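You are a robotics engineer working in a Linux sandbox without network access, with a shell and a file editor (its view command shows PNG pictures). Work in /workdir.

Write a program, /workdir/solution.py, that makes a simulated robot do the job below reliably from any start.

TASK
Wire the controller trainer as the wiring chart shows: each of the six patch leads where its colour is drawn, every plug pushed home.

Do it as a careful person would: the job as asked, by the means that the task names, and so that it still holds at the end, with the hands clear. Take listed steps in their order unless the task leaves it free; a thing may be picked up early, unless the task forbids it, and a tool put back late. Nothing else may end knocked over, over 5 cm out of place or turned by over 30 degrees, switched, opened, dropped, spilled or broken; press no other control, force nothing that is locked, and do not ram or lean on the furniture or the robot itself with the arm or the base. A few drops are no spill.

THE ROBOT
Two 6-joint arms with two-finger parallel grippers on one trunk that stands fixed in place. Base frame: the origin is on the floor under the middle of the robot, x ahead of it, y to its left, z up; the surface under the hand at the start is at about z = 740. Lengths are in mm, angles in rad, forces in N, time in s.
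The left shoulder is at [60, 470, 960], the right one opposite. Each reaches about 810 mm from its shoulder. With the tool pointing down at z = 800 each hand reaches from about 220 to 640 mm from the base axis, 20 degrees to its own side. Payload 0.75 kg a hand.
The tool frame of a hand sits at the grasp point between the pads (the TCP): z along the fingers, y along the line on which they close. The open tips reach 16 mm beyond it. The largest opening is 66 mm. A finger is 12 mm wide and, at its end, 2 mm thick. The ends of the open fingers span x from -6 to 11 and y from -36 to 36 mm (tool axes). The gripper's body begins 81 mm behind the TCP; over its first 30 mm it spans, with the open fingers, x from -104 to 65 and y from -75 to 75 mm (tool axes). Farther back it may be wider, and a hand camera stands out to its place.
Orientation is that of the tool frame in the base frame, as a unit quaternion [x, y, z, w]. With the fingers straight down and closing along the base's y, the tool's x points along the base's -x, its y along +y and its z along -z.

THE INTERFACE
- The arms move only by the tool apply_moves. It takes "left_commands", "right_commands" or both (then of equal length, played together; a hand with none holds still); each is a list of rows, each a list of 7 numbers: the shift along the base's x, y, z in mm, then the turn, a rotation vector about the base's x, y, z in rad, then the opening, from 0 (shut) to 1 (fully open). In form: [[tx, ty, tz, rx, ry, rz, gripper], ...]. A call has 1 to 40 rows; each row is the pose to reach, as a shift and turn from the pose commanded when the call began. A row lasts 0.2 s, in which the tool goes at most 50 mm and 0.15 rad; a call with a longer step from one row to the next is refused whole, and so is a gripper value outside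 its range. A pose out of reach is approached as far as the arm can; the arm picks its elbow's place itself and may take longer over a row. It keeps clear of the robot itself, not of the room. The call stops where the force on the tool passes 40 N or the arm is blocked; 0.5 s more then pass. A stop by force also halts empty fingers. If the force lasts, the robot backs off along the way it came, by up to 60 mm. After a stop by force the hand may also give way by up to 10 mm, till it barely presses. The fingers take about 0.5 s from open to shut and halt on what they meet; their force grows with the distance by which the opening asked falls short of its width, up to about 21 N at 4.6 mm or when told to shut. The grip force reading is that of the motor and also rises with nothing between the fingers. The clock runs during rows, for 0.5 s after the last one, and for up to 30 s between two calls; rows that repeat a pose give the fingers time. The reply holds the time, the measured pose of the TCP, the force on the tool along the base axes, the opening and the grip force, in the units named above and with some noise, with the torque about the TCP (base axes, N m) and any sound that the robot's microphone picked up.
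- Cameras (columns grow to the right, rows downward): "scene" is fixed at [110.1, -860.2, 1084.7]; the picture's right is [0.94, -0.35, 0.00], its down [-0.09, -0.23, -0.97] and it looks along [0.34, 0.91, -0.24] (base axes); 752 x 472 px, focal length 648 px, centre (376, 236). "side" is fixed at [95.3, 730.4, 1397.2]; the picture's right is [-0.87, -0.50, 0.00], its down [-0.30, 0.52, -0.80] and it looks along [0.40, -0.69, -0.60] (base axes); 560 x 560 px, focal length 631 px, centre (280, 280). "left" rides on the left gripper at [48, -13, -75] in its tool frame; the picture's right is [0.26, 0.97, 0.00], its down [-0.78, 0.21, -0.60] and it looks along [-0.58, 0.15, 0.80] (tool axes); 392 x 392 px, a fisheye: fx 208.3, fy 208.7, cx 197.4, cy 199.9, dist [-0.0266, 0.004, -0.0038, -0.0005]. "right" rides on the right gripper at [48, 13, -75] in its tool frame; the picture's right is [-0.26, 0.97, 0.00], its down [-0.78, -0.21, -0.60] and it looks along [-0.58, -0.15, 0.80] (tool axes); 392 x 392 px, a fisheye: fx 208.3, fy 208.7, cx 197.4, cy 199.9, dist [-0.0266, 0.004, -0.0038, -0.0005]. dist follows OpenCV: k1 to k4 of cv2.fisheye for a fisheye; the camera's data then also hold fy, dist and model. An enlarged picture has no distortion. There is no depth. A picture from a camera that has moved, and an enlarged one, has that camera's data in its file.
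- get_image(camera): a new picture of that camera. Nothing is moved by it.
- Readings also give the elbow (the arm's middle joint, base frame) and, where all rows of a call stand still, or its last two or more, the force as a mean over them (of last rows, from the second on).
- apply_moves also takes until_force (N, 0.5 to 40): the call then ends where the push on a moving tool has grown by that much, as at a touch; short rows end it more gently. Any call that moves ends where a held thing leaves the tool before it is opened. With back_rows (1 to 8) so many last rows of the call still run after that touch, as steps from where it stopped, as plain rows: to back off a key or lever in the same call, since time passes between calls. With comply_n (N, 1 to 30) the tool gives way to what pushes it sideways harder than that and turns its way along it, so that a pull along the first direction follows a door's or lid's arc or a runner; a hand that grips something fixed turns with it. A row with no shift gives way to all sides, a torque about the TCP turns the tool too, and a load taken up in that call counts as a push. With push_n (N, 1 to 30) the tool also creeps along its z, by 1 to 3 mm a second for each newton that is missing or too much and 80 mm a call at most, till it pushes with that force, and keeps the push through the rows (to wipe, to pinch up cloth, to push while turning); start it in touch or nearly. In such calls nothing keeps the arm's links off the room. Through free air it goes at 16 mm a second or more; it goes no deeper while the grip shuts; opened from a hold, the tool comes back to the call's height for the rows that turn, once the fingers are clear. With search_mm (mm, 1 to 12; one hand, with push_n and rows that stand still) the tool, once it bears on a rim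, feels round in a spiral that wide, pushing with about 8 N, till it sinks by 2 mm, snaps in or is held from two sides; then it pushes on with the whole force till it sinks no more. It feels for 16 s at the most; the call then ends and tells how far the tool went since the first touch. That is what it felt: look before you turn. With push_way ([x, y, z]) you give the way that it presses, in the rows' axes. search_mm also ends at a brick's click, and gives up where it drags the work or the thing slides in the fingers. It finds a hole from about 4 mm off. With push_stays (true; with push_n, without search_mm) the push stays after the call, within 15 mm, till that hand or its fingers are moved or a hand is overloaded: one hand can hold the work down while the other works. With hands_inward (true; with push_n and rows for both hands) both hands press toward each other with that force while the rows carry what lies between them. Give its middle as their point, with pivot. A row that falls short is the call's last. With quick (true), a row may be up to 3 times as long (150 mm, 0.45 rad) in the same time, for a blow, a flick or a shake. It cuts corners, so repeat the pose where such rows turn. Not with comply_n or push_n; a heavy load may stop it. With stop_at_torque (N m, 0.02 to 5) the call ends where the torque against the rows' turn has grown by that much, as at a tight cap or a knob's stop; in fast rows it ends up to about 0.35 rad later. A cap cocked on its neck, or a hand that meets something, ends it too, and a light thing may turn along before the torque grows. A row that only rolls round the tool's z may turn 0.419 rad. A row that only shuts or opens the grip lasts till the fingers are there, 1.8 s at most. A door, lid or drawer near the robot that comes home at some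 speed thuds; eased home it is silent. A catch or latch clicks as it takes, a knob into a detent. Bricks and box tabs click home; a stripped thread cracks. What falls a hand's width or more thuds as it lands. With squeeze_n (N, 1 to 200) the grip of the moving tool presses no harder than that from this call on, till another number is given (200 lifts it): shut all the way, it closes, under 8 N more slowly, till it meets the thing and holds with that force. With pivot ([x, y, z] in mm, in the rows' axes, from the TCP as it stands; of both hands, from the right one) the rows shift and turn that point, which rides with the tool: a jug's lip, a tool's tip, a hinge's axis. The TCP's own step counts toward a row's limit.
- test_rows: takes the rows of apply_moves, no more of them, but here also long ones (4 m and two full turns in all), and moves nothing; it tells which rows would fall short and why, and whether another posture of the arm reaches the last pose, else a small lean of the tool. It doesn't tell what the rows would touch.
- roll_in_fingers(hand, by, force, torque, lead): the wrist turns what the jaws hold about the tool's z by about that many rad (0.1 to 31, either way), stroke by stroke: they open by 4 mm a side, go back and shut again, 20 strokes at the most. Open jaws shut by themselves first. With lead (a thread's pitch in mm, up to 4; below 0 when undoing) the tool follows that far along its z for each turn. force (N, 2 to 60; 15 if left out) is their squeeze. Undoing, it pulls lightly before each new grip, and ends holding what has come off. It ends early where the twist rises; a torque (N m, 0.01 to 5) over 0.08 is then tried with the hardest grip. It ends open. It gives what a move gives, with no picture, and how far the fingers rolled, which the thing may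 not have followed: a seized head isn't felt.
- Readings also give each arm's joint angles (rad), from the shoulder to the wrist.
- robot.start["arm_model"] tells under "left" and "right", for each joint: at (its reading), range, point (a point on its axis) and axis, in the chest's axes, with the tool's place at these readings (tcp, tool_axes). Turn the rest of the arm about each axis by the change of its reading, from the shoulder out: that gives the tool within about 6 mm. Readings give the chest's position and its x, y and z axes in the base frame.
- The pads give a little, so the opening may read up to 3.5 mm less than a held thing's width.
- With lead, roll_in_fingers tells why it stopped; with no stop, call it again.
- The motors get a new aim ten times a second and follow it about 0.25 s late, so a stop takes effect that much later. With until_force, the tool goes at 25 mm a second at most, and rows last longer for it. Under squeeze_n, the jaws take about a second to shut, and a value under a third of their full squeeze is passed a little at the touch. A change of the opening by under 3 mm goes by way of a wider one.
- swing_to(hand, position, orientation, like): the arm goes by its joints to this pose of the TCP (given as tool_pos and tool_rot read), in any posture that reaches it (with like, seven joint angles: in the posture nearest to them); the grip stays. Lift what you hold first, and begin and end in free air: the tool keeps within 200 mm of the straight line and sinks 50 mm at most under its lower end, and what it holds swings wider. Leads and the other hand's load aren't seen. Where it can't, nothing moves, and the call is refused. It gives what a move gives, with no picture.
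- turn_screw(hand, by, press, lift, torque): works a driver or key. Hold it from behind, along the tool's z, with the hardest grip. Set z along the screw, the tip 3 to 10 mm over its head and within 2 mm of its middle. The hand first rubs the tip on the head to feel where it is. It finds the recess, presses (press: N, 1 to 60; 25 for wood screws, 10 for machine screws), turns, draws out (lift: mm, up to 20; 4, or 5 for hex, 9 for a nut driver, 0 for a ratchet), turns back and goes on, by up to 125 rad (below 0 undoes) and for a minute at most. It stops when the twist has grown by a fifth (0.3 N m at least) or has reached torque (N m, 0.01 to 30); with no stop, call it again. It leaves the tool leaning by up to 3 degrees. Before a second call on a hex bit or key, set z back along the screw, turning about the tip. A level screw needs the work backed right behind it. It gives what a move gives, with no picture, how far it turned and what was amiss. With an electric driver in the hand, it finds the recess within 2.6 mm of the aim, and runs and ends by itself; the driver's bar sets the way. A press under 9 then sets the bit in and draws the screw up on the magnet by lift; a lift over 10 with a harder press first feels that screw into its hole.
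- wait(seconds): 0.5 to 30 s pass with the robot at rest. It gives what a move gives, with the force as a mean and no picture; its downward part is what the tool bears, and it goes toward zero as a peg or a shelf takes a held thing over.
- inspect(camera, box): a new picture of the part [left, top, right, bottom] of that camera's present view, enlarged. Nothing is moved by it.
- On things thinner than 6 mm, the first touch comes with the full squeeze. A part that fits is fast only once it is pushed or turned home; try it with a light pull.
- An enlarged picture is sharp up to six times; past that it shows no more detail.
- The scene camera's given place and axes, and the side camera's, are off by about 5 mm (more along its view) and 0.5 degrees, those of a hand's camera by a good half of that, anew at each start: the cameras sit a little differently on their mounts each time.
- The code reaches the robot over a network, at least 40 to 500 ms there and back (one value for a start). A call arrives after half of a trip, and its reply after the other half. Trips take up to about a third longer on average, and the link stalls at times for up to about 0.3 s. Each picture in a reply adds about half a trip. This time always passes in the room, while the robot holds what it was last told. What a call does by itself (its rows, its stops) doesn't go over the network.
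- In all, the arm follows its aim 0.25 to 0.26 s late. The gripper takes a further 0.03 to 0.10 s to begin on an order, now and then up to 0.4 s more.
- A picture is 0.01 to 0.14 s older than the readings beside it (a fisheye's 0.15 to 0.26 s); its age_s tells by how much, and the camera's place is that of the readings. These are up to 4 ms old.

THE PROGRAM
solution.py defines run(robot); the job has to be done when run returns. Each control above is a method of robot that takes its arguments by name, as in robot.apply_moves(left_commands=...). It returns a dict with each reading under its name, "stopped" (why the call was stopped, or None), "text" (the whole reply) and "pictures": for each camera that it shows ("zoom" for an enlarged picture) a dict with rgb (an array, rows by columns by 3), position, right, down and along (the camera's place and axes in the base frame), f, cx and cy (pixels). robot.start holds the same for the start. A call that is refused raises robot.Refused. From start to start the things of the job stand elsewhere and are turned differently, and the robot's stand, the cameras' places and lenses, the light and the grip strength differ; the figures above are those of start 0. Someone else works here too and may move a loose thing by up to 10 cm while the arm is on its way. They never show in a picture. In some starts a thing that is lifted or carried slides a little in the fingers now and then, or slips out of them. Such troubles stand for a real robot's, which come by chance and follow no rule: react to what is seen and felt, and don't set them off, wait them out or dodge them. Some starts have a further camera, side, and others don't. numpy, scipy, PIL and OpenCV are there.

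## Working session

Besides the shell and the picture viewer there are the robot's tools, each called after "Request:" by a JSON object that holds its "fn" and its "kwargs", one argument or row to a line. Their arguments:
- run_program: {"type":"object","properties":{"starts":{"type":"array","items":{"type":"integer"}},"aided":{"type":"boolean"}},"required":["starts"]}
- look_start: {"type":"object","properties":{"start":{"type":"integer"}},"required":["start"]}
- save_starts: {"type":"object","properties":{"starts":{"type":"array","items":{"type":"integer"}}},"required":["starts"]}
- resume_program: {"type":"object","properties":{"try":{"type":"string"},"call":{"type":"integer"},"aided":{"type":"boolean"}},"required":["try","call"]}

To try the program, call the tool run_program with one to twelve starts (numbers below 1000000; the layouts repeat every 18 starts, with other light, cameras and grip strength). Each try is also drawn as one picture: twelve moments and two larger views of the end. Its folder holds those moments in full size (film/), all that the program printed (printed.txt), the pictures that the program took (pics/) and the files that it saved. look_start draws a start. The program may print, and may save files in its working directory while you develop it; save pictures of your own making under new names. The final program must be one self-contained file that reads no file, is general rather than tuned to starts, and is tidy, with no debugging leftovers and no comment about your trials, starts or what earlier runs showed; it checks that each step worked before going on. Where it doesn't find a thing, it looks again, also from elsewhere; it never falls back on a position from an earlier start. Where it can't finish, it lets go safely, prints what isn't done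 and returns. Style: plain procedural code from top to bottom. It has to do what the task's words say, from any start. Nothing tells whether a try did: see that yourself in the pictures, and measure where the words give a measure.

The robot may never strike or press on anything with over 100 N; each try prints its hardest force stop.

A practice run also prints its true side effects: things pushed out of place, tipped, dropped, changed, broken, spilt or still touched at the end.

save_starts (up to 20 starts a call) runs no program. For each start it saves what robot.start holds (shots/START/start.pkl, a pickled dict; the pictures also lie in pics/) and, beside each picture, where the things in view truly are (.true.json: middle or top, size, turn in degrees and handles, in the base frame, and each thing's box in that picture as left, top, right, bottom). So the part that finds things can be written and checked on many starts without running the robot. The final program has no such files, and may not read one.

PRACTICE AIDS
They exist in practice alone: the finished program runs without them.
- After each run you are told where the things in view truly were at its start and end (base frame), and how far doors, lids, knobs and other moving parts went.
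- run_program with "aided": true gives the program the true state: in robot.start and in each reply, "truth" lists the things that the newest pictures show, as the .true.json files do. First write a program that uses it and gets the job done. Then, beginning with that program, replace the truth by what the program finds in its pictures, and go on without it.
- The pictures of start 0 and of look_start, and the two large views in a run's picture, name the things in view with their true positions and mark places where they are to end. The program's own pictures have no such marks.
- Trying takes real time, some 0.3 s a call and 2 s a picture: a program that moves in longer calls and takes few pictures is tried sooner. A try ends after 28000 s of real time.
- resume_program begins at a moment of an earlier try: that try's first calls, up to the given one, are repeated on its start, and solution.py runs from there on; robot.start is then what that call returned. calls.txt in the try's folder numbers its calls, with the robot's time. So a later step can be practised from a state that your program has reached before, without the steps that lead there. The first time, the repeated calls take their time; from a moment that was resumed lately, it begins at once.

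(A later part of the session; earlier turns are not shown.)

```bash
cd /workdir/dev; wc -l p1.py p2.py p3.py p4.py p5.py p6.py; cat p1.py
```

```text
  449 p1.py
  211 p2.py
  172 p3.py
   56 p4.py
  410 p5.py
  556 p6.py
 1854 total
"""Wires the controller trainer with six patch leads, as its wiring chart shows."""
import functools
import itertools
from typing import NamedTuple

import cv2
import numpy as np
from scipy.optimize import least_squares, linear_sum_assignment
from scipy.spatial import KDTree
from scipy.spatial.transform import Rotation

UP = np.array([0.0, 0.0, 1.0])
FLAT = np.array([1.0, 1.0, 0.0])
SIDE = {"left": 1, "right": -1}
OTHER = {"left": "right", "right": "left"}
OPENING = 66.0

JOINT_LOW = np.array([-1.9, -1.7, 0.45, -2.95, 0.2, -2.95])
JOINT_HIGH = np.array([1.9, 1.17, 3.0, 2.95, 2.13, 2.95])
FRICTION = np.array([0.002, 0.019, 0.005, 0.002, 0.002, 0.002])  # usual lag of each joint behind its aim
STIFFNESS = np.array([250, 215, 480, 63, 250, 10])  # N m for each rad that a joint is held off its aim
UPPER_ARM, ELBOW_BEND, FOREARM, HAND_LENGTH = 305.85, 0.196, 300.0, 199.7
FINGER = ((-3, 9, 2.5, 16), (-9, 14, 7, -2), (-14, 18, 12, -18), (-19, 23, 17, -35), (-28, 31, 21, -58),
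          (-22, 22, 21, -75))  # sections: least x, greatest x, thickness, z
TIPS = 20  # so many of the hand's points lie on the ends of the fingers

TABLE_Z, TRAINER_HEIGHT = 740.0, 50.0
TRAINER_MIDDLE, TRAINER_HALF = np.array([6.5, 0, -25]), np.array([94.5, 134, 25])
FIELD = 430  # how far to each side the table is free for work
RING = 9.0
# Sockets in the panel's frame: the far row from left to right, then the near row.
SOCKETS = np.array([[x, (2.5 - column) * 42, 0] for x in (46.0, -46.0) for column in range(6)])
CHART_SCALE, CHART_LEAN = 1.03, np.radians(60)
CHART_MIDDLE, CHART_HALF = np.array([-14, 0, -10]), np.array([158, 218, 14])  # the sheet, from its drawing

PLUG = np.array([(0, 0.7), (2, 1.6), (13.99, 1.6), (14, 5.2), (15, 6.05), (44, 6.05), (47, 3.8), (57, 2.6)])  # radius by length
PIN = 14  # how deep a plug's tip is in the panel when it is home
WOOD = (0.14, -0.24, 2.4)  # tints of the table
# The leads against the wood: red less green, blue less green, least and greatest lightness.
COLOURS = {"red": (0.75, 0.13, -0.6, 0.3), "blue": (-0.52, 0.72, -0.6, 0.3), "yellow": (0.05, -0.82, -0.5, 0.4),
           "black": (-0.11, 0.15, -2, -0.3), "white": (-0.12, 0.15, 0.08, 2), "green": (-0.78, -0.23, -0.6, 0.3)}
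PAD, GRIP_AT = np.array([0.4, 0, 11]), 35  # where the pads grip: in the tool frame, and from the plug's tip
READY_ANGLE = np.radians(51)  # between the fingers and the pin
READY_ANGLES = READY_ANGLE + np.radians([-15, -10, -5, 0, 5, 11])
GRASP_GAP, RELEASE_GAP = 26.0, 23.0
SWEEP = 18  # how far beside its socket a plug is set down, to shove a cable out of its way
SLACK = 235  # how far from its seated plug a lead's other end can lie undisturbed
TRAIL = 290  # how far a loose plug trails behind the carried end of its lead
FAR_OUT = 565  # how far ahead a plug must lie for the other end of its lead to stay on the table
LANE = -145  # where a lead is drawn past the trainer's front, in the panel's frame
DETOURS = ((0, 0), (0, -60), (50, 0), (0, 60), (0, -120), (50, 60), (110, 0), (-40, 0), (110, -80), (110, 80), (-80, 0),
           (-80, 60), (180, 0))  # of a path: upward, and away from the robot
STEP = 1.5  # mm for each pixel of a top view
TIME_LIMIT = 2300

state = {}
#DEBUG
def log(*a, **k):
    if state.get('logger'): state['logger'](*a, **k)
#END


# ---------------------------------------------------------------- geometry

def length(v):
    return np.sqrt(np.square(v).sum(-1))


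def unit(v):
    return np.asarray(v, float) / (length(v)[..., None] + 1e-12)


def turn(vector):
    return cv2.Rodrigues(np.array(vector, float))[0]


def turn_of(matrix):
    return Rotation.from_matrix(matrix).as_rotvec()


def turn_onto(a, b):
    """The least turn that takes direction a to direction b."""
    normal = np.cross(a, b)
    return turn(unit(normal) * np.arctan2(length(normal), a @ b))


def about_z(a):
    c, s = np.cos(a), np.sin(a)
    return np.array([[c, -s, 0], [s, c, 0], [0, 0, 1]])


def about_y(a):
    c, s = np.cos(a), np.sin(a)
    return np.array([[c, 0, s], [0, 1, 0], [-s, 0, c]])


def wrap(a):
    return (a + np.pi) % (2 * np.pi) - np.pi


def heading(v):
    return np.arctan2(v[1], v[0])


def box_distance(points, half):
    outside = np.abs(points) - half
    return length(np.maximum(outside, 0)) + np.minimum(outside.max(-1), 0)


# ---------------------------------------------------------------- the arms

def shoulder(hand):
    return np.array([60.0, 470.0 * SIDE[hand], 960.0])


def arm_links(hand, q):
    """Elbow, wrist and tool axes at these joint angles."""
    s = -SIDE[hand]
    waist = about_z(s * q[0])
    elbow = shoulder(hand) + UPPER_ARM * (waist @ about_y(q[1] + ELBOW_BEND))[:, 2]
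    forearm = waist @ about_y(q[1] + q[2])
    axes = forearm @ about_z(s * q[3]) @ about_y(q[4]) @ about_z(s * q[5])
    return elbow, elbow + FOREARM * forearm[:, 2], axes


def forward(hand, q):
    _, wrist, axes = arm_links(hand, q)
    return wrist + HAND_LENGTH * axes[:, 2], axes


def arm_angles(hand, point, lever):
    """The angles of waist, shoulder and elbow that bring the end of a lever on the forearm to a point, or near it."""
    d, link = point - shoulder(hand), np.hypot(lever[0], lever[2])
    out = np.sqrt(max(d[0] ** 2 + d[1] ** 2 - lever[1] ** 2, 1))
    span = np.clip(np.hypot(out, d[2]), abs(UPPER_ARM - link) + 50, UPPER_ARM + link - 0.1)
    lift = np.arccos((UPPER_ARM ** 2 + span ** 2 - link ** 2) / (2 * UPPER_ARM * span))
    bend = np.arccos((UPPER_ARM ** 2 + link ** 2 - span ** 2) / (2 * UPPER_ARM * link))
    return np.array([SIDE[hand] * (np.arctan2(lever[1], out) - heading(d)), np.arctan2(out, d[2]) - lift - ELBOW_BEND,
                     np.pi - bend + ELBOW_BEND - np.arctan2(lever[0], lever[2])])


def inverse(hand, place, axes, like=None):
    """Joint angles for a tool pose, or as near as the arm reaches: with the wrist bent forward, or nearest to like."""
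    s = -SIDE[hand]
    q = arm_angles(hand, place - HAND_LENGTH * axes[:, 2], FOREARM * UP)
    m = (about_z(s * q[0]) @ about_y(q[1] + q[2])).T @ axes
    wrist = np.array([s * np.arctan2(m[1, 2], m[0, 2]), np.arccos(np.clip(m[2, 2], -1, 1)),
                      s * np.arctan2(m[2, 1], -m[2, 0])])
    if like is not None:
        options = [like[3:] + wrap(w - like[3:]) for w in (wrist, wrist * [1, -1, 1] + [np.pi, 0, np.pi])]
        wrist = min(options, key=lambda w: np.abs(w - like[3:]).sum())
    return np.r_[q, wrist]


def with_wrist(hand, place, wrist):
    """Joint angles that bring the tool to a place, or near it, with the wrist's three joints as given."""
    lever = FOREARM * UP + HAND_LENGTH * (about_z(-SIDE[hand] * wrist[0]) @ about_y(wrist[1]))[:, 2]
    return np.r_[np.clip(arm_angles(hand, place, lever), JOINT_LOW[:3], JOINT_HIGH[:3]), wrist]


def joint_room(q):
    """How far these joint angles stay inside the range in which the arm works well."""
    bent_back = q[4] * np.sin(min(np.pi - abs(q[3]), np.pi / 2))  # distance from where the forearm's roll ends
    return min(np.minimum(q - JOINT_LOW, JOINT_HIGH - q).min(), bent_back - 0.13)


def read_pose(hand):
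    reading = state["reading"]
    return np.array(reading[hand + "_tool_pos"]), Rotation.from_quat(reading[hand + "_tool_rot"]).as_matrix()


def read_joints(hand):
    return inverse(hand, *read_pose(hand), np.delete(state["reading"][hand + "_joint angles"], 2))


def joints(hand):
    """The joint angles as they truly are, by the calibration."""
    return read_joints(hand) + state["offsets"][hand][:6]


def pose(hand):
    return forward(hand, joints(hand))


def width(hand):
    return state["reading"][hand + "_gripper_width"]


# ---------------------------------------------------------------- keeping clear

@functools.cache
def hand_points(hand, gap):
    """Points on the outside of the hand, in its tool frame, from the fingertips back."""
    sections = np.vstack([np.linspace(a, b, 4, endpoint=False) for a, b in zip(FINGER, FINGER[1:])])
    fingers = [(x, side * (gap / 2 + thick), z) for x0, x1, thick, z in sections for x in (x0, x1) for side in (1, -1)]
    rail = [(x, y, z) for x, z in ((-23, -77), (0, -77), (20, -77), (-23, -110), (20, -110)) for y in range(-75, 76, 15)]
    bracket = [(x, y, z) for x, z in ((-103, -93), (-118, -123), (-85, -102), (-66, -112), (-40, -105)) for y in (-21, 0, 21)]
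    lens = [(x, y - 13 * SIDE[hand], z) for x, z in ((63, -83), (56, -70), (40, -75), (54, -95)) for y in (-13, 0, 13)]
    wrist = itertools.product((-35, 35), (-35, 35), (-140, -200))
    return np.array([*fingers, *rail, *bracket, *lens, *wrist], float)


def free_space(points):
    """Distance of points from the trainer, its seated plugs, the chart and the robot's own stand."""
    middle, axes = state["panel"]
    local = (points - middle) @ axes
    plugs = box_distance(local - SOCKETS[list(state["seated"]), None], [0, 0, 48]) - 6
    shoulders = [length((points - shoulder(hand)) * FLAT) - 100 + np.clip(points[:, 2] - 1000, 0, 50) for hand in SIDE]
    middle, axes, half = state["chart"]
    return np.min([box_distance(local - TRAINER_MIDDLE, TRAINER_HALF), *plugs, box_distance((points - middle) @ axes, half),
                   box_distance(points - [-25, 0, 735], [200, 900, 100]), *shoulders], axis=0)


def socket_place(socket):
    middle, axes = state["panel"]
    return middle + axes @ SOCKETS[socket]


def table_z():
    return state["panel"][0][2] - TRAINER_HEIGHT


def arm_points(hand, q, gap):
    """Points on the hand and along the forearm at these joint angles."""
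    elbow, wrist, axes = arm_links(hand, q)
    return wrist + (hand_points(hand, gap) + HAND_LENGTH * UP) @ axes.T, np.linspace(wrist, elbow, 8)[:4]


def clearance(hand, q, gap, skip=0):
    """How far the arm stays from everything known. The hand's first points are skipped, twice as many for the table."""
    points, forearm = arm_points(hand, q, gap)
    return min(free_space(points[skip:]).min(), points[2 * skip:, 2].min() - table_z(), free_space(forearm).min() - 40)


def among_arches(hand, q, gap):
    """How deep the hand reaches into the room where the cables of seated plugs may arch."""
    middle, axes = state["panel"]
    local = (arm_points(hand, q, gap)[0] - middle) @ axes
    return max([0] + [55 - box_distance(local - SOCKETS[socket], [0, 0, 75]).min() for socket in state["seated"]])


def under_domes(hand, q, gap):
    """How deep the hand reaches into the room where the cable of a wired lead may stand up as a loop."""
    points, seated = arm_points(hand, q, gap)[0], state["seated"]
    return max([0] + [155 - length(points - (socket_place(a) + socket_place(b)) / 2 - 45 * UP).min()
                      for a, b in itertools.combinations(seated, 2) if seated[a] == seated[b]])


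def climb(hand, q, level):
    """Joint angles that lead straight up to a level. The tool keeps its lean as far as the wrist allows."""
    (place, axes), path = forward(hand, q), [q]
    for z in np.linspace(place[2], level, int((level - place[2]) / 20) + 2)[1:] if level > place[2] else []:
        wrist = inverse(hand, place * FLAT + z * UP, axes, path[-1])[3:]
        free = joint_room(np.r_[0, 0, 1, wrist]) > min(0, joint_room(q)) - 0.03
        path.append(with_wrist(hand, place * FLAT + z * UP, wrist if free else path[-1][3:]))
        axes = axes if free else forward(hand, path[-1])[1]
    return path


def plan_path(hand, goal, height, via):
    """Joint angles that lead up to a clear height, across by way of some points, and down to the goal."""
    start, gap = joints(hand), state["gap"][hand]
    needed = min(25, clearance(hand, start, gap) - 2, clearance(hand, goal, gap) - 2)
    brush = max(among_arches(hand, start, gap), among_arches(hand, goal, gap)) + 5
    level = max(height, min(forward(hand, q)[0][2] for q in (start, goal)))
    best = np.inf, None
    for rise, bow in DETOURS:
        up, down = (climb(hand, q, level + rise) for q in (start, goal))
        first, last = forward(hand, up[-1])[0], forward(hand, down[-1])[0]
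        points = np.array([first, *(np.add(via, [bow / 3, 0, rise]) if len(via) else [(first + last) / 2 + [bow, 0, 0]]), last])
        done = np.cumsum(np.r_[0, length(np.diff(points, axis=0)) + 1])[:, None]
        stations = np.c_[points, up[-1][3:] + (down[-1] - up[-1])[3:] * done / done[-1]]
        route = [point for a, b in zip(stations, stations[1:])
                 for point in np.linspace(a, b, int(max(length((b - a)[:3]) / 30, length((b - a)[3:]) / 0.16)) + 2)[1:]]
        across = [with_wrist(hand, point[:3], point[3:]) for point in route[:-1]]
        path = up[1:] + across + down[::-1]
        fault = max(5 * max(0, needed - clearance(hand, q, gap)) + max(0, among_arches(hand, q, gap) - brush) for q in path)
        if gap:
            depths = [under_domes(hand, q, gap) for q in (up[-1], down[-1], *across)]
            fault += max(0, max(depths) - max(depths[:2]) - 10)
        best = min(best, (fault + abs(rise) / 20, path), key=lambda option: option[0])
        if not fault:
            break
    if best[0] > 10: state['note'].append(f'joint path {best[0]:.0f}' + str([(forward(hand, q)[0].round().astype(int).tolist(), round(clearance(hand, q, gap)), round(clearance(hand, q, gap, 0) - free_space(arm_points(hand, q, gap)[1]).min() + 40), round(among_arches(hand, q, gap))) for q in [max(best[1], key=lambda q: 5 * max(0, needed - clearance(hand, q, gap)) + max(0, among_arches(hand, q, gap) - brush))]]).replace(' ', ''))#DBG
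    return np.array(best[1])


# ---------------------------------------------------------------- moving

def send(hand, aims, base=None, **options):
    """Plays tool poses, counted from the last aim or else from the pose that is read; tells whether all of them ran."""
    base = base or read_pose(hand)
    for first in range(0, len(aims), 40):
        part = aims[first:first + 40]
        rows = [np.r_[place - base[0], turn_of(axes @ base[1].T), state["gap"][hand] / OPENING].tolist()
                for place, axes in part]
        state["reading"] = state["robot"].apply_moves(**{hand + "_commands": rows}, **options)
        state["heard"] += state["reading"].get("heard", "")
        if state["reading"]["stopped"]:
            state["stirred"] |= not options
            return False
        base = part[-1]
    return True


def follow(hand, path, **options):
    """Runs through joint angles. Each joint is led by its friction, and let off at the end."""
    path = np.vstack([joints(hand), path]) - state["offsets"][hand][:6]
    led = path[1:] + state["friction"][hand] * np.clip(np.diff(path, axis=0) / 0.0005, -1, 1)
    corners = [path[0], *led, led[-1], led[-1], led[-1], path[-1]]
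    aims = []
    for a, b in zip(corners, corners[1:]):
        for steps in itertools.count(1):
            poses = [forward(hand, q) for q in np.linspace(a, b, steps + 1)]
            if all(length(p[0] - n[0]) < 45 and length(turn_of(p[1] @ n[1].T)) < 0.145 for p, n in zip(poses, poses[1:])):
                break
        aims += poses[1:]
    state["heard"] = ""
    send(hand, aims, **options)
    if "pop" in state["heard"]:
        state["loosened"] |= set(state["seated"])


def feel_friction(hand):
    """Rocks the shoulder in free air. After each reversal it falls short by twice the friction not yet allowed for."""
    lost = []
    for way in (-1, 1, -1, 1, -1, 1):
        goal = joints(hand) + [0, 0.03 * way, 0, 0, 0, 0]
        follow(hand, [goal])
        lost.append(way * (goal - joints(hand))[1])
    state["friction"][hand][1] += np.clip(np.mean(lost[2:]) / 2, -0.009, 0.009)
    log('friction', hand, 1000 * np.array(lost), 1000 * state["friction"][hand])


def glide(hand, place, axes=None, step=15.0, **options):
    """Moves the tool along a straight line; tells by how much it falls short."""
    p0, a0 = pose(hand)
    swing = np.zeros(3) if axes is None else turn_of(axes @ a0.T)
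    path = [joints(hand)]
    for t in np.linspace(0, 1, int(length(place - p0) / step) + 2)[1:]:
        path.append(inverse(hand, p0 + t * (place - p0), turn(t * swing) @ a0, path[-1]))
    follow(hand, path[1:], **options)
    return length(pose(hand)[0] - place)


def press(hand, forces):
    """Pushes straight down with the pads, or pulls up, with one force after the other till a plug snaps in or comes out.

    The joints are soft, so each is aimed beyond its place by as much as its share of the load asks.
    """
    start, last = read_joints(hand), read_pose(hand)
    place, axes = last
    nudged = [forward(hand, start + step) for step in np.eye(6) / 1000]
    torques = np.array([(place + axes @ PAD - p - a @ PAD)[2] for p, a in nudged])
    state["heard"] = ""
    for force in (*forces, 0):
        if not force or "snap" not in state["heard"] and read_pose(hand)[0][2] < place[2] + PIN:
            q = inverse(hand, place * FLAT + read_pose(hand)[0] * UP, axes, start)
            aim = q + force * torques / STIFFNESS + state["friction"][hand] * np.clip(5 * force * torques, -1, 1)
            steps = np.linspace(inverse(hand, *last, start), aim, 3)[[1, 2, 2]]
            last = forward(hand, aim) if send(hand, [forward(hand, step) for step in steps], last) else read_pose(hand)
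            state['note'].append((force, (read_pose(hand)[0] - place).round(1).tolist()))#DBG


def travel(hand, goal, height, via=()):
    """Takes the arm through free air to these joint angles; tells whether it got there."""
    for attempt in range(3):
        follow(hand, plan_path(hand, goal, height, () if attempt else via))
        (place, axes), (wanted, wanted_axes) = pose(hand), forward(hand, goal)
        if length(place - wanted) < 30 and length(turn_of(axes @ wanted_axes.T)) < 0.15:
            return True
    return False


def set_gap(hand, gap):
    state["gap"][hand] = gap
    send(hand, [read_pose(hand)] * 2)


def park(hand):
    """Takes a hand out of the way, high up before its own shoulder."""
    goal = inverse(hand, shoulder(hand) + [270, -20 * SIDE[hand], 60], about_y(np.pi))
    if length(pose(hand)[0] - forward(hand, goal)[0]) > 40:
        travel(hand, goal, table_z() + 220)


# ---------------------------------------------------------------- pictures

def mount(hand, shift):
    """Place and axes (as columns: right, down, along) of a hand's camera in its tool frame."""
    swing = about_z(np.radians(-15 * SIDE[hand]))
    return swing @ [50.0, 0, -75] + shift, swing @ about_y(-0.6435) @ about_z(np.pi / 2)


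def camera_pose(hand, read, offsets):
    place, axes = forward(hand, read + offsets[:6])
    eye, camera = mount(hand, offsets[6:])
    return place + axes @ eye, axes @ camera


def look(hand, points):
    """An enlarged picture from the hand's camera that just takes in these points."""
    place, axes = camera_pose(hand, read_joints(hand), state["offsets"][hand])
    centre, focus, size = state["lens"][hand]
    d = unit((points - place) @ axes)
    pixels = centre + focus * np.minimum(np.arccos(d[:, 2:]), 0.75) * unit(d[:, :2])
    half = np.clip(np.ptp(pixels, axis=0).max() / 2, size / 12, size / 3.6)
    middle = np.clip((pixels.min(0) + pixels.max(0)) / 2, half + size / 9, size - half - size / 9)
    picture = state["robot"].inspect(camera=hand, box=[int(v) for v in np.r_[middle - half, middle + half]])
    picture = picture["pictures"]["zoom"]
    return dict(hand=hand, read=read_joints(hand), gap=width(hand), place=place, axes=axes, rgb=picture["rgb"],
                f=picture["f"], centre=np.array([picture["cx"], picture["cy"]]))


def around(point, radius):
    """Points on a level circle."""
    angles = np.arange(8) * np.pi / 4
    return point + radius * np.c_[np.cos(angles), np.sin(angles), 0 * angles]


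def view_poses(hand, target, distance, slants=(0, 0.25, 0.5, 0.75), high=0.22):
    """Joint angles from which the hand's camera looks down on a point, so high in its picture; the handiest first."""
    eye, camera = mount(hand, 0)
    sight = camera @ unit([0, -high, 1])
    away = unit((target - shoulder(hand)) * FLAT)
    now, options = joints(hand), []
    for slant, spin in itertools.product(slants, np.arange(16) * np.pi / 8):
        line = np.sin(slant) * away - np.cos(slant) * UP
        axes = turn(line * spin) @ turn_onto(sight, line)
        q = inverse(hand, target - distance * line - axes @ eye, axes)
        if joint_room(q) > 0.1 and clearance(hand, q, OPENING) > 60 and under_domes(hand, q, OPENING) < 5:
            options.append((8 * slant + np.abs(q - now) @ [1, 1, 1, 0.5, 0.5, 0.5], q))
    return [q for _, q in sorted(options, key=lambda option: option[0])]


def project(view, points):
    p = (points - view["place"]) @ view["axes"]
    return view["centre"] + view["f"] * p[..., :2] / np.maximum(p[..., 2:], 1e-3)


def rays(view, pixels):
    flat = (pixels - view["centre"]) / view["f"]
    return unit(np.concatenate([flat, np.ones_like(flat[..., :1])], -1) @ view["axes"].T)


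def sample(image, pixels):
    """Image values at a two-dimensional array of pixel places."""
    p = np.clip(pixels - 0.5, -5, 5000).astype(np.float32)
    return cv2.remap(image, p[..., 0], p[..., 1], cv2.INTER_LINEAR)
```

```bash
cd /workdir/dev; cat p2.py
```

```text
from p1 import *
#CUT


def outline_mask(view, solids):
    """A mask of the picture: 0 where one of these convex solids, given by its corners, lies."""
    mask = np.ones(view["rgb"].shape[:2], np.uint8)
    for corners in solids:
        hull = cv2.convexHull(np.clip(project(view, np.array(corners, float)), -9000, 9000).astype(np.int32))
        cv2.fillConvexPoly(mask, hull, 0)
    return mask


def in_sight(view, margin=0.025):
    """A mask of the picture: 1 where the hand's own fingers do not hide the room."""
    eye, camera = mount(view["hand"], state["offsets"][view["hand"]][6:])
    solids = [[(x, side * (view["gap"] / 2 + y), z) for x0, x1, thick, z in part for x in (x0, x1) for y in (0, thick)]
              for side in (1, -1) for part in (FINGER[:4], FINGER[3:])]
    solids.append(list(itertools.product((-25, 22), (-60, 60), (-72, -78))))
    mask = outline_mask(dict(view, place=eye, axes=camera), solids)
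    return (cv2.distanceTransform(mask, cv2.DIST_L2, 3) > margin * view["f"]).astype(np.float32)


def flatten(view, middle, axes, half, step, shown=1):
    """A plane as seen square on, with a mask of what is in sight. Rows run along its x, columns along its y."""
    x, y = (step * np.arange(-int(h / step), int(h / step) + 1) for h in half)
    pixels = project(view, middle + x[:, None, None] * axes[:, 0] + y[None, :, None] * axes[:, 1])
    shrink = step * view["f"] / length(middle - view["place"])
    image = cv2.GaussianBlur(view["rgb"].astype(np.float32), (0, 0), max(0.3, 0.35 * shrink))
    return sample(image, pixels), (sample(in_sight(view) * shown, pixels) > 0.99).astype(np.float32)


def edges_along(values):
    """For each row of samples: where it changes most, as a fraction of the row, and by how much."""
    rows = np.arange(len(values))
    k = np.clip(values.argmax(1), 1, values.shape[1] - 2)
    before, peak, after = values[rows, k - 1], values[rows, k], values[rows, k + 1]
    shift = np.clip(0.5 * (before - after) / np.minimum(before - 2 * peak + after, -1e-9), -1, 1)
    return (k + shift + 1) / (values.shape[1] + 1), peak


# ---------------------------------------------------------------- the trainer

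def contrast(image, mask):
    """Local light and dark of a flattened picture, whatever the exposure."""
    grey = np.log(image.mean(-1) + 8)
    around = cv2.GaussianBlur(grey * mask, (0, 0), 5) / (cv2.GaussianBlur(mask, (0, 0), 5) + 1e-6)
    return cv2.GaussianBlur(np.tanh(3 * (grey - around)) * mask, (0, 0), 0.8)


def drawn_panel():
    """The trainer's top as it is known before it has been seen: light fields with dark rings."""
    x, y = np.meshgrid(np.arange(-100, 101, 2.0), np.arange(-134, 135, 2.0), indexing="ij")
    image = np.where((np.abs(x) > 31) & (np.abs(x) < 86) & (np.abs(y) < 125), 200, 130)
    image[(np.abs(x) > 58) & (np.abs(x) < 83) & (np.abs(y) < 120)] = 140
    for socket in SOCKETS:
        image[np.hypot(x - socket[0], y - socket[1]) < RING] = 55
    return contrast(image[..., None].astype(np.float32), np.ones(x.shape, np.float32))


def match_panel(view, middle, axes, reach, swing):
    """Slides and turns the panel's pattern over the picture, near a pose; gives the best pose."""
    pattern = state["pattern"]
    half = np.array(pattern.shape) - 1.0 + reach
    best = (-np.inf, middle, axes)
    for angle in np.arange(-swing, swing + 0.01, 0.04):
        turned = axes @ about_z(angle)
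        image, mask = flatten(view, middle, turned, half, 2)
        covered = cv2.matchTemplate(mask, pattern ** 2, cv2.TM_CCORR) + 0.1 * (pattern ** 2).sum()
        scores = cv2.matchTemplate(contrast(image, mask), pattern, cv2.TM_CCORR) / covered ** 0.75
        if scores.max() > best[0]:
            shift = 2 * (np.array(np.unravel_index(scores.argmax(), scores.shape)) - np.array(scores.shape) // 2)
            best = (scores.max(), middle + turned[:, :2] @ shift, turned)
    return best[1:]


def likeness(view, middle, axes):
    """How well the picture agrees with the panel's pattern at this pose, from -1 to 1."""
    image, mask = flatten(view, middle, axes, np.array(state["pattern"].shape) - 1.0, 2)
    seen, pattern = contrast(image, mask), state["pattern"] * mask
    return (seen * pattern).sum() / np.sqrt((seen ** 2).sum() * (pattern ** 2).sum() + 1e-6)


def fit_rings(view, middle, axes, reaches=(6, 4, 2.5, 2), stiff=0.02):
    """Refines the panel's pose on the rims of its rings; also gives the share of each rim that fits."""
    outward = np.tile([about_z(a)[:, 0] for a in np.arange(32) * np.pi / 16], (12, 1))
    centres = np.repeat(SOCKETS, 32, 0)
    grey = cv2.GaussianBlur(view["rgb"].astype(np.float32).mean(-1), (0, 0), 0.7)
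    mask = in_sight(view)
    pivot = SOCKETS[np.argmin(length((middle + SOCKETS @ axes.T - view["place"]) @ view["axes"][:, :2]))]

    def moved(x):
        turned = turn(x[3:] / 100) @ axes
        return middle + axes @ pivot - turned @ pivot + x[:3], turned

    def misfit(x, index, directions, weight):
        m, a = moved(x)
        eye, d = (view["place"] - m) @ a, directions @ a
        return np.r_[weight * (length(eye - d * eye[2] / d[:, 2:] - centres[index]) - RING), stiff * x * np.repeat([0.2, 1], 3)]

    x = np.zeros(6)
    for reach in reaches:
        m, a = moved(x)
        radii = np.r_[RING + np.linspace(-reach, reach, 21), RING - 3, RING + 2.5]
        pixels = project(view, m + (centres[:, None] + radii[:, None] * outward[:, None]) @ a.T)
        values = sample(grey, pixels) + 5
        where, _ = edges_along(values[:, 2:21] - values[:, :19])
        dark, light = np.minimum(values[:, 21], values[:, :11].min(1)), values[:, [20, 22]].max(1)
        index = np.flatnonzero((sample(mask, pixels).min(1) > 0.99) & (light > 1.5 * dark))
        span = (pixels[:, 20] - pixels[:, 0])[index]
        rim = index, rays(view, pixels[index, 0] + where[index, None] * span), np.minimum(1, length(span) / (3 * reach))
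        x = least_squares(misfit, x, args=rim, loss="cauchy", f_scale=reach / 8).x
    return (*moved(x), np.bincount(index[np.abs(misfit(x, *rim)[:-6]) < 0.4] // 32, minlength=12) / 32)


def locate_panel(view, middle, axes, reach, swing):
    """The panel's pose in a picture, with the share of each ring's rim that fits and its likeness."""
    middle, axes, _ = fit_rings(view, *match_panel(view, middle, axes, reach, swing), reaches=(6, 4))
    options = []
    for columns in (0, -1, 1, -2, 2):
        found = fit_rings(view, middle + 42 * columns * axes[:, 1], axes, reaches=(3, 2))
        options.append((*found, likeness(view, *found[:2])))
    return max(options, key=lambda option: option[3] + 0.05 * option[2].sum())


def calibrate(sightings):
    """Finds the joints' offsets, the cameras' places on the hands and the trainer's pose from rings that were seen."""
    spread = np.tile([0.015, 0.008, 0.008, 0.04, 0.025, 0.025, 3, 3, 3], 2)

    def unpack(x):
        offsets = dict(zip(SIDE, (x[4:] * spread).reshape(2, 9)))
        return offsets, (x[:3] + UP * (TABLE_Z + TRAINER_HEIGHT), about_z(x[3] / 100))

    def misfit(x):
        offsets, (middle, axes) = unpack(x)
        errors = [x[4:], x[2:3] / 4]
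        for hand, read, sockets, directions in sightings:
            eye, camera = camera_pose(hand, read, offsets[hand])
            errors.append(np.cross(middle + SOCKETS[sockets] @ axes.T - eye, directions @ camera.T).ravel() / 0.8)
        return np.concatenate(errors)

    middle, axes = state["panel"]
    guess = np.r_[middle[:2], 0, 100 * heading(axes[:, 0]), np.zeros(18)]
    state["offsets"], state["panel"] = unpack(least_squares(misfit, guess, loss="soft_l1", f_scale=2).x)


def sight_trainer(hand, q, middle, axes, reach, swing, rings):
    """Looks at the trainer from these joint angles; gives the picture and what it shows, if so many rings are in it."""
    if not travel(hand, q, table_z() + 160):
        return None
    view = look(hand, around(middle, 130 + reach))
    middle, axes, shares, alike = locate_panel(view, middle, axes, reach + 10, swing)
    sockets = np.flatnonzero(shares > 0.6)
    return (view, middle, axes, sockets) if alike > 0.7 and len(sockets) >= rings and axes[2, 2] > 0.98 else None


def find_trainer():
    """Finds the trainer, learns its look and calibrates both arms on it; tells whether that worked."""
    state["pattern"] = drawn_panel()
    level = TABLE_Z + TRAINER_HEIGHT
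    places = [("right", 440, -20), ("right", 440, -170), ("left", 440, 110), ("left", 420, 270), ("right", 420, -330)]
    while places:
        hand, x, y = places.pop(0)
        park(OTHER[hand])
        target = np.array([x, y, level])
        options = view_poses(hand, target, 370)
        found = options and sight_trainer(hand, options[0], target, np.eye(3), 170, 0.52, 6)
        for q in (view_poses(hand, found[1], 320)[:5] if found else []):
            if len(found[3]) < 12:
                found = sight_trainer(hand, q, found[1], found[2], 60, 0.08, 12) or found
        if found and len(found[3]) == 12:
            break
    else:
        return False
    state["panel"] = found[1] * FLAT + level * UP, about_z(heading(found[2][:, 0]))
    sightings, flats = [], []
    for hand in (hand, OTHER[hand]):
        park(OTHER[hand])
        visited = [joints(hand)]
        for distance, slant in ((300, 0.25), (250, 0.5), (260, 0), (230, 0.75), (280, 0.25), (240, 0.5), (0, 0)):
            if found:
                view, middle, axes, sockets = found
                directions = unit(middle + SOCKETS[sockets] @ axes.T - view["place"]) @ view["axes"]
                sightings.append((view["hand"], view["read"], sockets, directions))
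                calibrate(sightings)
                flats.append(flatten(view, middle, axes, np.array(state["pattern"].shape) - 1.0, 2))
                state["pattern"] = sum(contrast(*flat) for flat in flats) / np.maximum(sum(m for _, m in flats), 1)
            options = distance and view_poses(hand, state["panel"][0], distance, (slant, slant + 0.25))
            found = None
            if options:
                visited.append(max(options, key=lambda q: min(np.abs(q - v).sum() for v in visited)))
                found = sight_trainer(hand, visited[-1], *state["panel"], 45, 0.08, 6)
        if sum(sighting[0] == hand for sighting in sightings) < 3:
            return False
    state["edge"] = max(state["panel"][0][0] - 200, 185)  # the table reaches at least this far toward the robot
    state['sightings']=sightings#DBG
    return True


def begin(robot):
    level = TABLE_Z + TRAINER_HEIGHT
    state.clear()
    state.update(robot=robot, reading=robot.start, heard="", stirred=False, views=[], note=[],
                 gap={hand: OPENING for hand in SIDE}, offsets={hand: np.zeros(9) for hand in SIDE},
                 friction={hand: FRICTION.copy() for hand in SIDE}, drift={hand: np.zeros(3) for hand in SIDE},
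                 panel=(np.array([450.0, 0, level]), np.eye(3)),
                 chart=(np.array([800.0, 0, 800]), np.eye(3), np.array([160.0, 350, 250])),
                 wood={}, cables=np.zeros((1, 3)), loose={}, seated={}, loosened=set(),
                 tried=[], failed=[], pinched=[], restarted=[])
    state["lens"] = {hand: ([picture["cx"], picture["cy"]], picture["f"], len(picture["rgb"]))
                     for hand, picture in robot.start.get("pictures", {}).items()}
```

```bash
cd /workdir/dev; cat p3.py p4.py
```

```text
from p2 import *
#CUT


# ---------------------------------------------------------------- seeing plugs

def tints(rgb):
    """Red against green, blue against green and lightness, as logarithms."""
    log = np.log(rgb + np.float32(10))
    return np.stack([log[..., 0] - log[..., 1], log[..., 2] - log[..., 1], 0.5 * log.mean(-1)], -1)


def box_corners(middle, axes, half):
    return middle + np.array(list(itertools.product(*zip(-half, half)))) @ axes.T


def top_view(view, middle, radius):
    """The level plane through a point from above: tints against the wood, and masks of what shows of it.

    The first mask takes in the trainer's walls, before which a plug may lean; the second leaves them out.
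    """
    panel, axes = state["panel"]
    solids = [box_corners(panel + axes @ (SOCKETS[socket] + 22 * UP), axes, np.array([7, 7, 24]))
              for socket in state["seated"]]
    on_table, walls = middle[2] < panel[2] - 20, []
    if on_table:
        walls = [box_corners(panel + axes @ TRAINER_MIDDLE, axes, TRAINER_HALF + 1)]
        solids += [walls[0][1::2], box_corners(*state["chart"])]
    (image, mask), (_, plane) = (flatten(view, middle, np.eye(3), (radius, radius), STEP, outline_mask(view, hiding))
                                 for hiding in (solids, solids + walls))
    image = tints(image)
    if on_table and plane.mean() > 0.3:
        state["wood"].setdefault(view["hand"], []).append(np.median(image[plane > 0], axis=0))
    image -= np.median(state["wood"].get(view["hand"], [WOOD]), axis=0)
    light = np.where(plane > 0, image[..., 2], np.median(image[plane > 0, 2]) if plane.any() else 0)
    image[..., 2] -= cv2.medianBlur(np.clip(128 + 128 * light, 0, 255).astype(np.uint8), 45) / 128 - 1
    return image, mask, plane


def share_of(colour, image):
    """How much each pixel looks like a lead of this colour, from 0 to 1."""
    tint, (least, greatest) = np.float32(COLOURS[colour][:2]), COLOURS[colour][2:]
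    chroma, light = image[..., :2], image[..., 2]
    amount = np.clip(chroma @ tint / (tint @ tint), 0, 2)
    stray = length(chroma - amount[..., None] * tint) / (0.12 + 0.15 * length(tint))
    return np.minimum(amount, 1) * np.exp(-stray ** 2) * np.clip(1 + np.minimum(light - least, greatest - light) / 0.12, 0, 1)


def note_cables(view, middle, radius):
    """Brings the list of spots on the table where a lead shows up to date, for the part that is in this picture."""
    middle = middle * FLAT + UP * (table_z() + 3)
    image, _, plane = top_view(view, middle, radius)
    shares = np.array([share_of(colour, image) for colour in COLOURS])
    marked = (shares.max(0) > 0.75) * plane
    cells = np.argwhere(marked * cv2.blur(marked, (3, 3)) > 0.4)
    old = state["cables"]
    hidden = sample(plane, (old[None, :, 1::-1] - middle[1::-1]) / STEP + len(plane) / 2)[0] < 0.5
    new = np.c_[middle[:2] + STEP * (cells - len(plane) // 2), shares.argmax(0)[tuple(cells.T)]]
    state["cables"] = np.vstack([old[hidden], new])


def plug_pattern(angle):
    """Weights that add up to 1 over a lying plug, and to less over a cable or a broad patch of its colour."""
    x, y = np.meshgrid(*[STEP * np.arange(-28, 29)] * 2, indexing="ij")
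    s, across = 30 - x * np.cos(angle) - y * np.sin(angle), np.abs(y * np.cos(angle) - x * np.sin(angle))
    parts = ((0.45, 15, 44, 0, 3), (0.45, 15, 44, 3, 5.3), (0.2, 46, 62, 0, 2), (-0.6, 2, 11.5, 2.5, 8),
             (-0.2, 2, 11.5, 0, 2.5), (-0.8, 12, 44, 8.5, 12), (-0.3, 50, 62, 5, 9))
    masks = [(weight, (s0 <= s) & (s <= s1) & (a0 <= across) & (across < a1)) for weight, s0, s1, a0, a1 in parts]
    return sum(weight * mask / mask.sum() for weight, mask in masks).astype(np.float32) / 1.1


def spot_plugs(view, colour, middle, radius):
    """Likely plugs of a colour that lie level about a point: their score, tip and pin direction, the best first."""
    image, mask, plane = top_view(view, middle, radius)
    share, mask = share_of(colour, image), plane if colour == "black" else mask
    angles = np.arange(36) * np.pi / 18
    scores = np.array([cv2.filter2D(share * mask, -1, np.maximum(pattern, 0))
                       + cv2.filter2D(np.maximum(share * mask, 0.2 - mask), -1, np.minimum(pattern, 0))
                       for pattern in map(plug_pattern, angles)])
    best, found = scores.max(0), []
    while best.max() > 0.25 and len(found) < 4:
        row, column = np.unravel_index(best.argmax(), best.shape)
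        pin = about_z(angles[scores[:, row, column].argmax()])[:, 0]
        place = middle + STEP * np.array([row - len(best) // 2, column - len(best) // 2, 0])
        found.append((best.max(), place + 30 * pin, pin))
        ends = [(int(column + k * pin[1] / STEP), int(row + k * pin[0] / STEP)) for k in (-22, 18)]
        cv2.line(best, *ends, 0, int(18 / STEP))
    return found


def outline_axes(tip, pin, eye):
    """The directions from a plug's axis to its side and to its front, as seen from an eye."""
    side = unit(np.cross(pin, eye - tip))
    return side, np.cross(side, pin)


def shoulder_arc(tip, pin, side, front):
    """Points on the front of the edge with which a plug meets the panel."""
    angles = np.radians(np.r_[-60:61:8])[:, None]
    return tip - PIN * pin + 5.2 * (np.sin(angles) * side + np.cos(angles) * front)


def plug_outline(tip, pin, eye, last):
    """Points on a plug's outline as seen from an eye, up to a distance from its tip, and their outward directions."""
    side, front = outline_axes(tip, pin, eye)
    s = np.r_[3:12, 16:44, 44.8, 45.5, 46.2, 49:57]
    s = s[s < last, None]
    radius = np.interp(s, *PLUG.T)
    slope = np.interp(s + 0.5, *PLUG.T) - np.interp(s - 0.5, *PLUG.T)
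    arc = shoulder_arc(tip, pin, side, front)
    points = [tip - s * pin + radius * side, tip - s * pin - radius * side, arc, tip + np.c_[[-0.4, 0, 0.4]] * side]
    return np.vstack(points), unit(np.vstack([slope * pin + side, slope * pin - side, np.tile(pin, (len(arc) + 3, 1))]))


def fit_plug(view, tip, pin, last=57, reaches=(4, 2, 1, 0.7), firm=(0.03, 0.05)):
    """Fits a plug's outline to the picture, holding its distance and its pitch as firmly as told.

    Gives the share of the outline that fits, the tip and the pin's direction.
    """
    if "tints" not in view:
        rgb = view["rgb"].astype(np.float32) + 20
        view.update(tints=cv2.GaussianBlur(tints(rgb) * np.float32([1, 1, 2.5]), (0, 0), 0.9), mask=in_sight(view, 0.005))
    eye = view["place"]
    sight = unit(tip - 25 * pin - eye)
    side = unit(np.cross(pin, sight))
    frame = np.array([side, np.cross(sight, side), sight])
    hold = np.array([0.01, 0.01, firm[0], 0.01, firm[1]])

    def moved(x):
        way = unit(pin + (x[3] * side + x[4] * np.cross(side, pin)) / 25)
        return tip - 25 * pin + x[:3] @ frame + 25 * way, way

    def errors(x, edges, normals):
        return ((project(view, plug_outline(*moved(x), eye, last)[0]) - edges) * normals).sum(1)

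    x = np.zeros(5)
    for reach in reaches:
        points, outward = plug_outline(*moved(x), eye, last)
        offsets = np.linspace(-1, 1, int(12 * reach) + 5)
        pixels = project(view, points[:, None] + reach * offsets[:, None] * outward[:, None])
        values = sample(view["tints"], pixels)
        where, strength = edges_along(length(values[:, 2:] - values[:, :-2]) * np.exp(-0.5 * offsets[1:-1] ** 2))
        span = pixels[:, -1] - pixels[:, 0]
        seen = sample(view["mask"], pixels).min(1) > 0.99
        edges = pixels[:, 0] + where[:, None] * span, 2 * reach * span / (length(span)[:, None] ** 2 + 1e-6)
        weight = np.clip(strength / 0.045, 0, 1) * seen
        error = errors(x, *edges)
        slopes = np.transpose([(errors(x + step, *edges) - error) / 0.01 for step in 0.01 * np.eye(5)])
        change = np.zeros(5)
        for scale in reach / np.array([2, 3, 4, 6, 6, 6]):
            trust = slopes.T * weight ** 2 / (1 + ((error + slopes @ change) / scale) ** 2)
            change = -np.linalg.solve(trust @ slopes + np.diag(hold ** 2), trust @ error + hold ** 2 * x)
        x = x + change
    fits = (np.abs(errors(x, *edges)) < 0.25) & (weight > 0.4)
    sides = fits[:-19].sum() / max(seen[:-19].sum(), 0.5 * len(seen[:-19]))
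    return (0.6 * sides + 0.4 * fits[-19:].mean(), *moved(x))


def standing_height(view, place, normal):
    """How much of the outline of a plug in a socket fits, and how far its taper and its shoulder are short of home."""
    share, tip, pin = fit_plug(view, place - PIN * normal, -normal, last=44, reaches=(2, 1, 0.7), firm=(0.15, 0.3))
    side, front = outline_axes(tip, pin, view["place"])
    across = np.cross(side, place - view["place"])
    tip = tip + pin * ((place - tip) @ across / (pin @ across) + PIN)
    s, heights = np.linspace(44.4, 46.6, 7)[:, None], np.arange(-0.5, 5, 0.25)
    edges = [(1, tip - s * pin + np.interp(s, *PLUG.T) * way, unit(way - 0.75 * pin)) for way in (side, -side)]
    score = 0
    for weight, points, outward in [*edges, (0.7, shoulder_arc(tip, pin, side, front), pin)]:
        inner, outer = (project(view, points - heights[:, None, None] * pin + step * outward) for step in (-0.3, 0.3))
        change = length(sample(view["tints"], inner) - sample(view["tints"], outer)) * (sample(view["mask"], outer) > 0.99)
        score = score + weight * (change / (change + 0.3)).mean(1)
    return share, heights[score.argmax()]
from p3 import *
#CUT


# ---------------------------------------------------------------- the chart

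def locate_chart(view):
    """The pose of the panel's drawing on the chart, or None. The drawing is a little larger than the panel."""
    shrunk = dict(view, place=view["place"] / CHART_SCALE)
    panel = state["panel"][0]
    poses = [match_panel(shrunk, np.array([x, panel[1], table_z() + 146]) / CHART_SCALE,
                         about_z(yaw) @ about_y(-CHART_LEAN), (20, 170), 0)
             for x in panel[0] + np.arange(170, 400, 14) for yaw in np.arange(-0.4, 0.41, 0.1)]
    poses = [fit_rings(shrunk, *found)[:2] for found in sorted(poses, key=lambda found: -likeness(shrunk, *found))[:3]]
    middle, axes = max(poses, key=lambda found: likeness(shrunk, *found))
    state['note'].append(('chart',round(likeness(shrunk, middle, axes),2),(middle*CHART_SCALE).round(),np.degrees([heading(-axes[:,2]),np.arccos(axes[2,2])]).round()))
    return (middle * CHART_SCALE, axes) if likeness(shrunk, middle, axes) > 0.5 else None


def read_dots(view, middle, axes):
    """The tints of the drawn sockets that are in sight, against the drawing as a whole."""
    image, mask = flatten(view, middle, axes * CHART_SCALE, (90, 130), 1)
    image = tints(image)
    image -= np.median(image[mask > 0], axis=0) + [-COLOURS["white"][0], -COLOURS["white"][1], 0]
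    spots = [np.s_[int(x) + 87:int(x) + 94, int(y) + 127:int(y) + 134] for x, y, _ in SOCKETS]
    return {socket: np.median(image[spot], axis=(0, 1)) for socket, spot in enumerate(spots) if mask[spot].all()}


def pair_dots(dots):
    """The two sockets of each colour, or None if the dots' colours are not clear."""
    shares = np.array([share_of(colour, np.array([dots[socket] for socket in sorted(dots)])) for colour in COLOURS])
    ends, sockets = linear_sum_assignment(np.repeat(shares, 2, axis=0), maximize=True)
    state['note'].append(shares[ends // 2, sockets].round(2))
    if shares[ends // 2, sockets].min() < 0.35:
        return None
    return dict(zip(COLOURS, np.sort(sockets.reshape(-1, 2)).tolist()))


def read_chart(hand):
    """Finds the chart and reads which sockets each colour joins; None if it can't be read."""
    target, dots = state["panel"][0] * FLAT + [260, 0, table_z() + 130], {}
    for attempt in range(8):
        park(OTHER[hand])
        options = view_poses(hand, target, 330, (0.9, 1.05, 1.2))
        if options and travel(hand, options[attempt // 2 * 3 % len(options)], table_z() + 200):
            view = look(hand, around(target, 250))
            found = locate_chart(view)
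            if found:
                target, axes = found
                state["chart"] = target + axes @ CHART_MIDDLE, axes, CHART_HALF
                dots.update(read_dots(view, target, axes))
                wiring = len(dots) == len(SOCKETS) and pair_dots(dots)
                if wiring:
                    return wiring
        hand = OTHER[hand]
    return None
```

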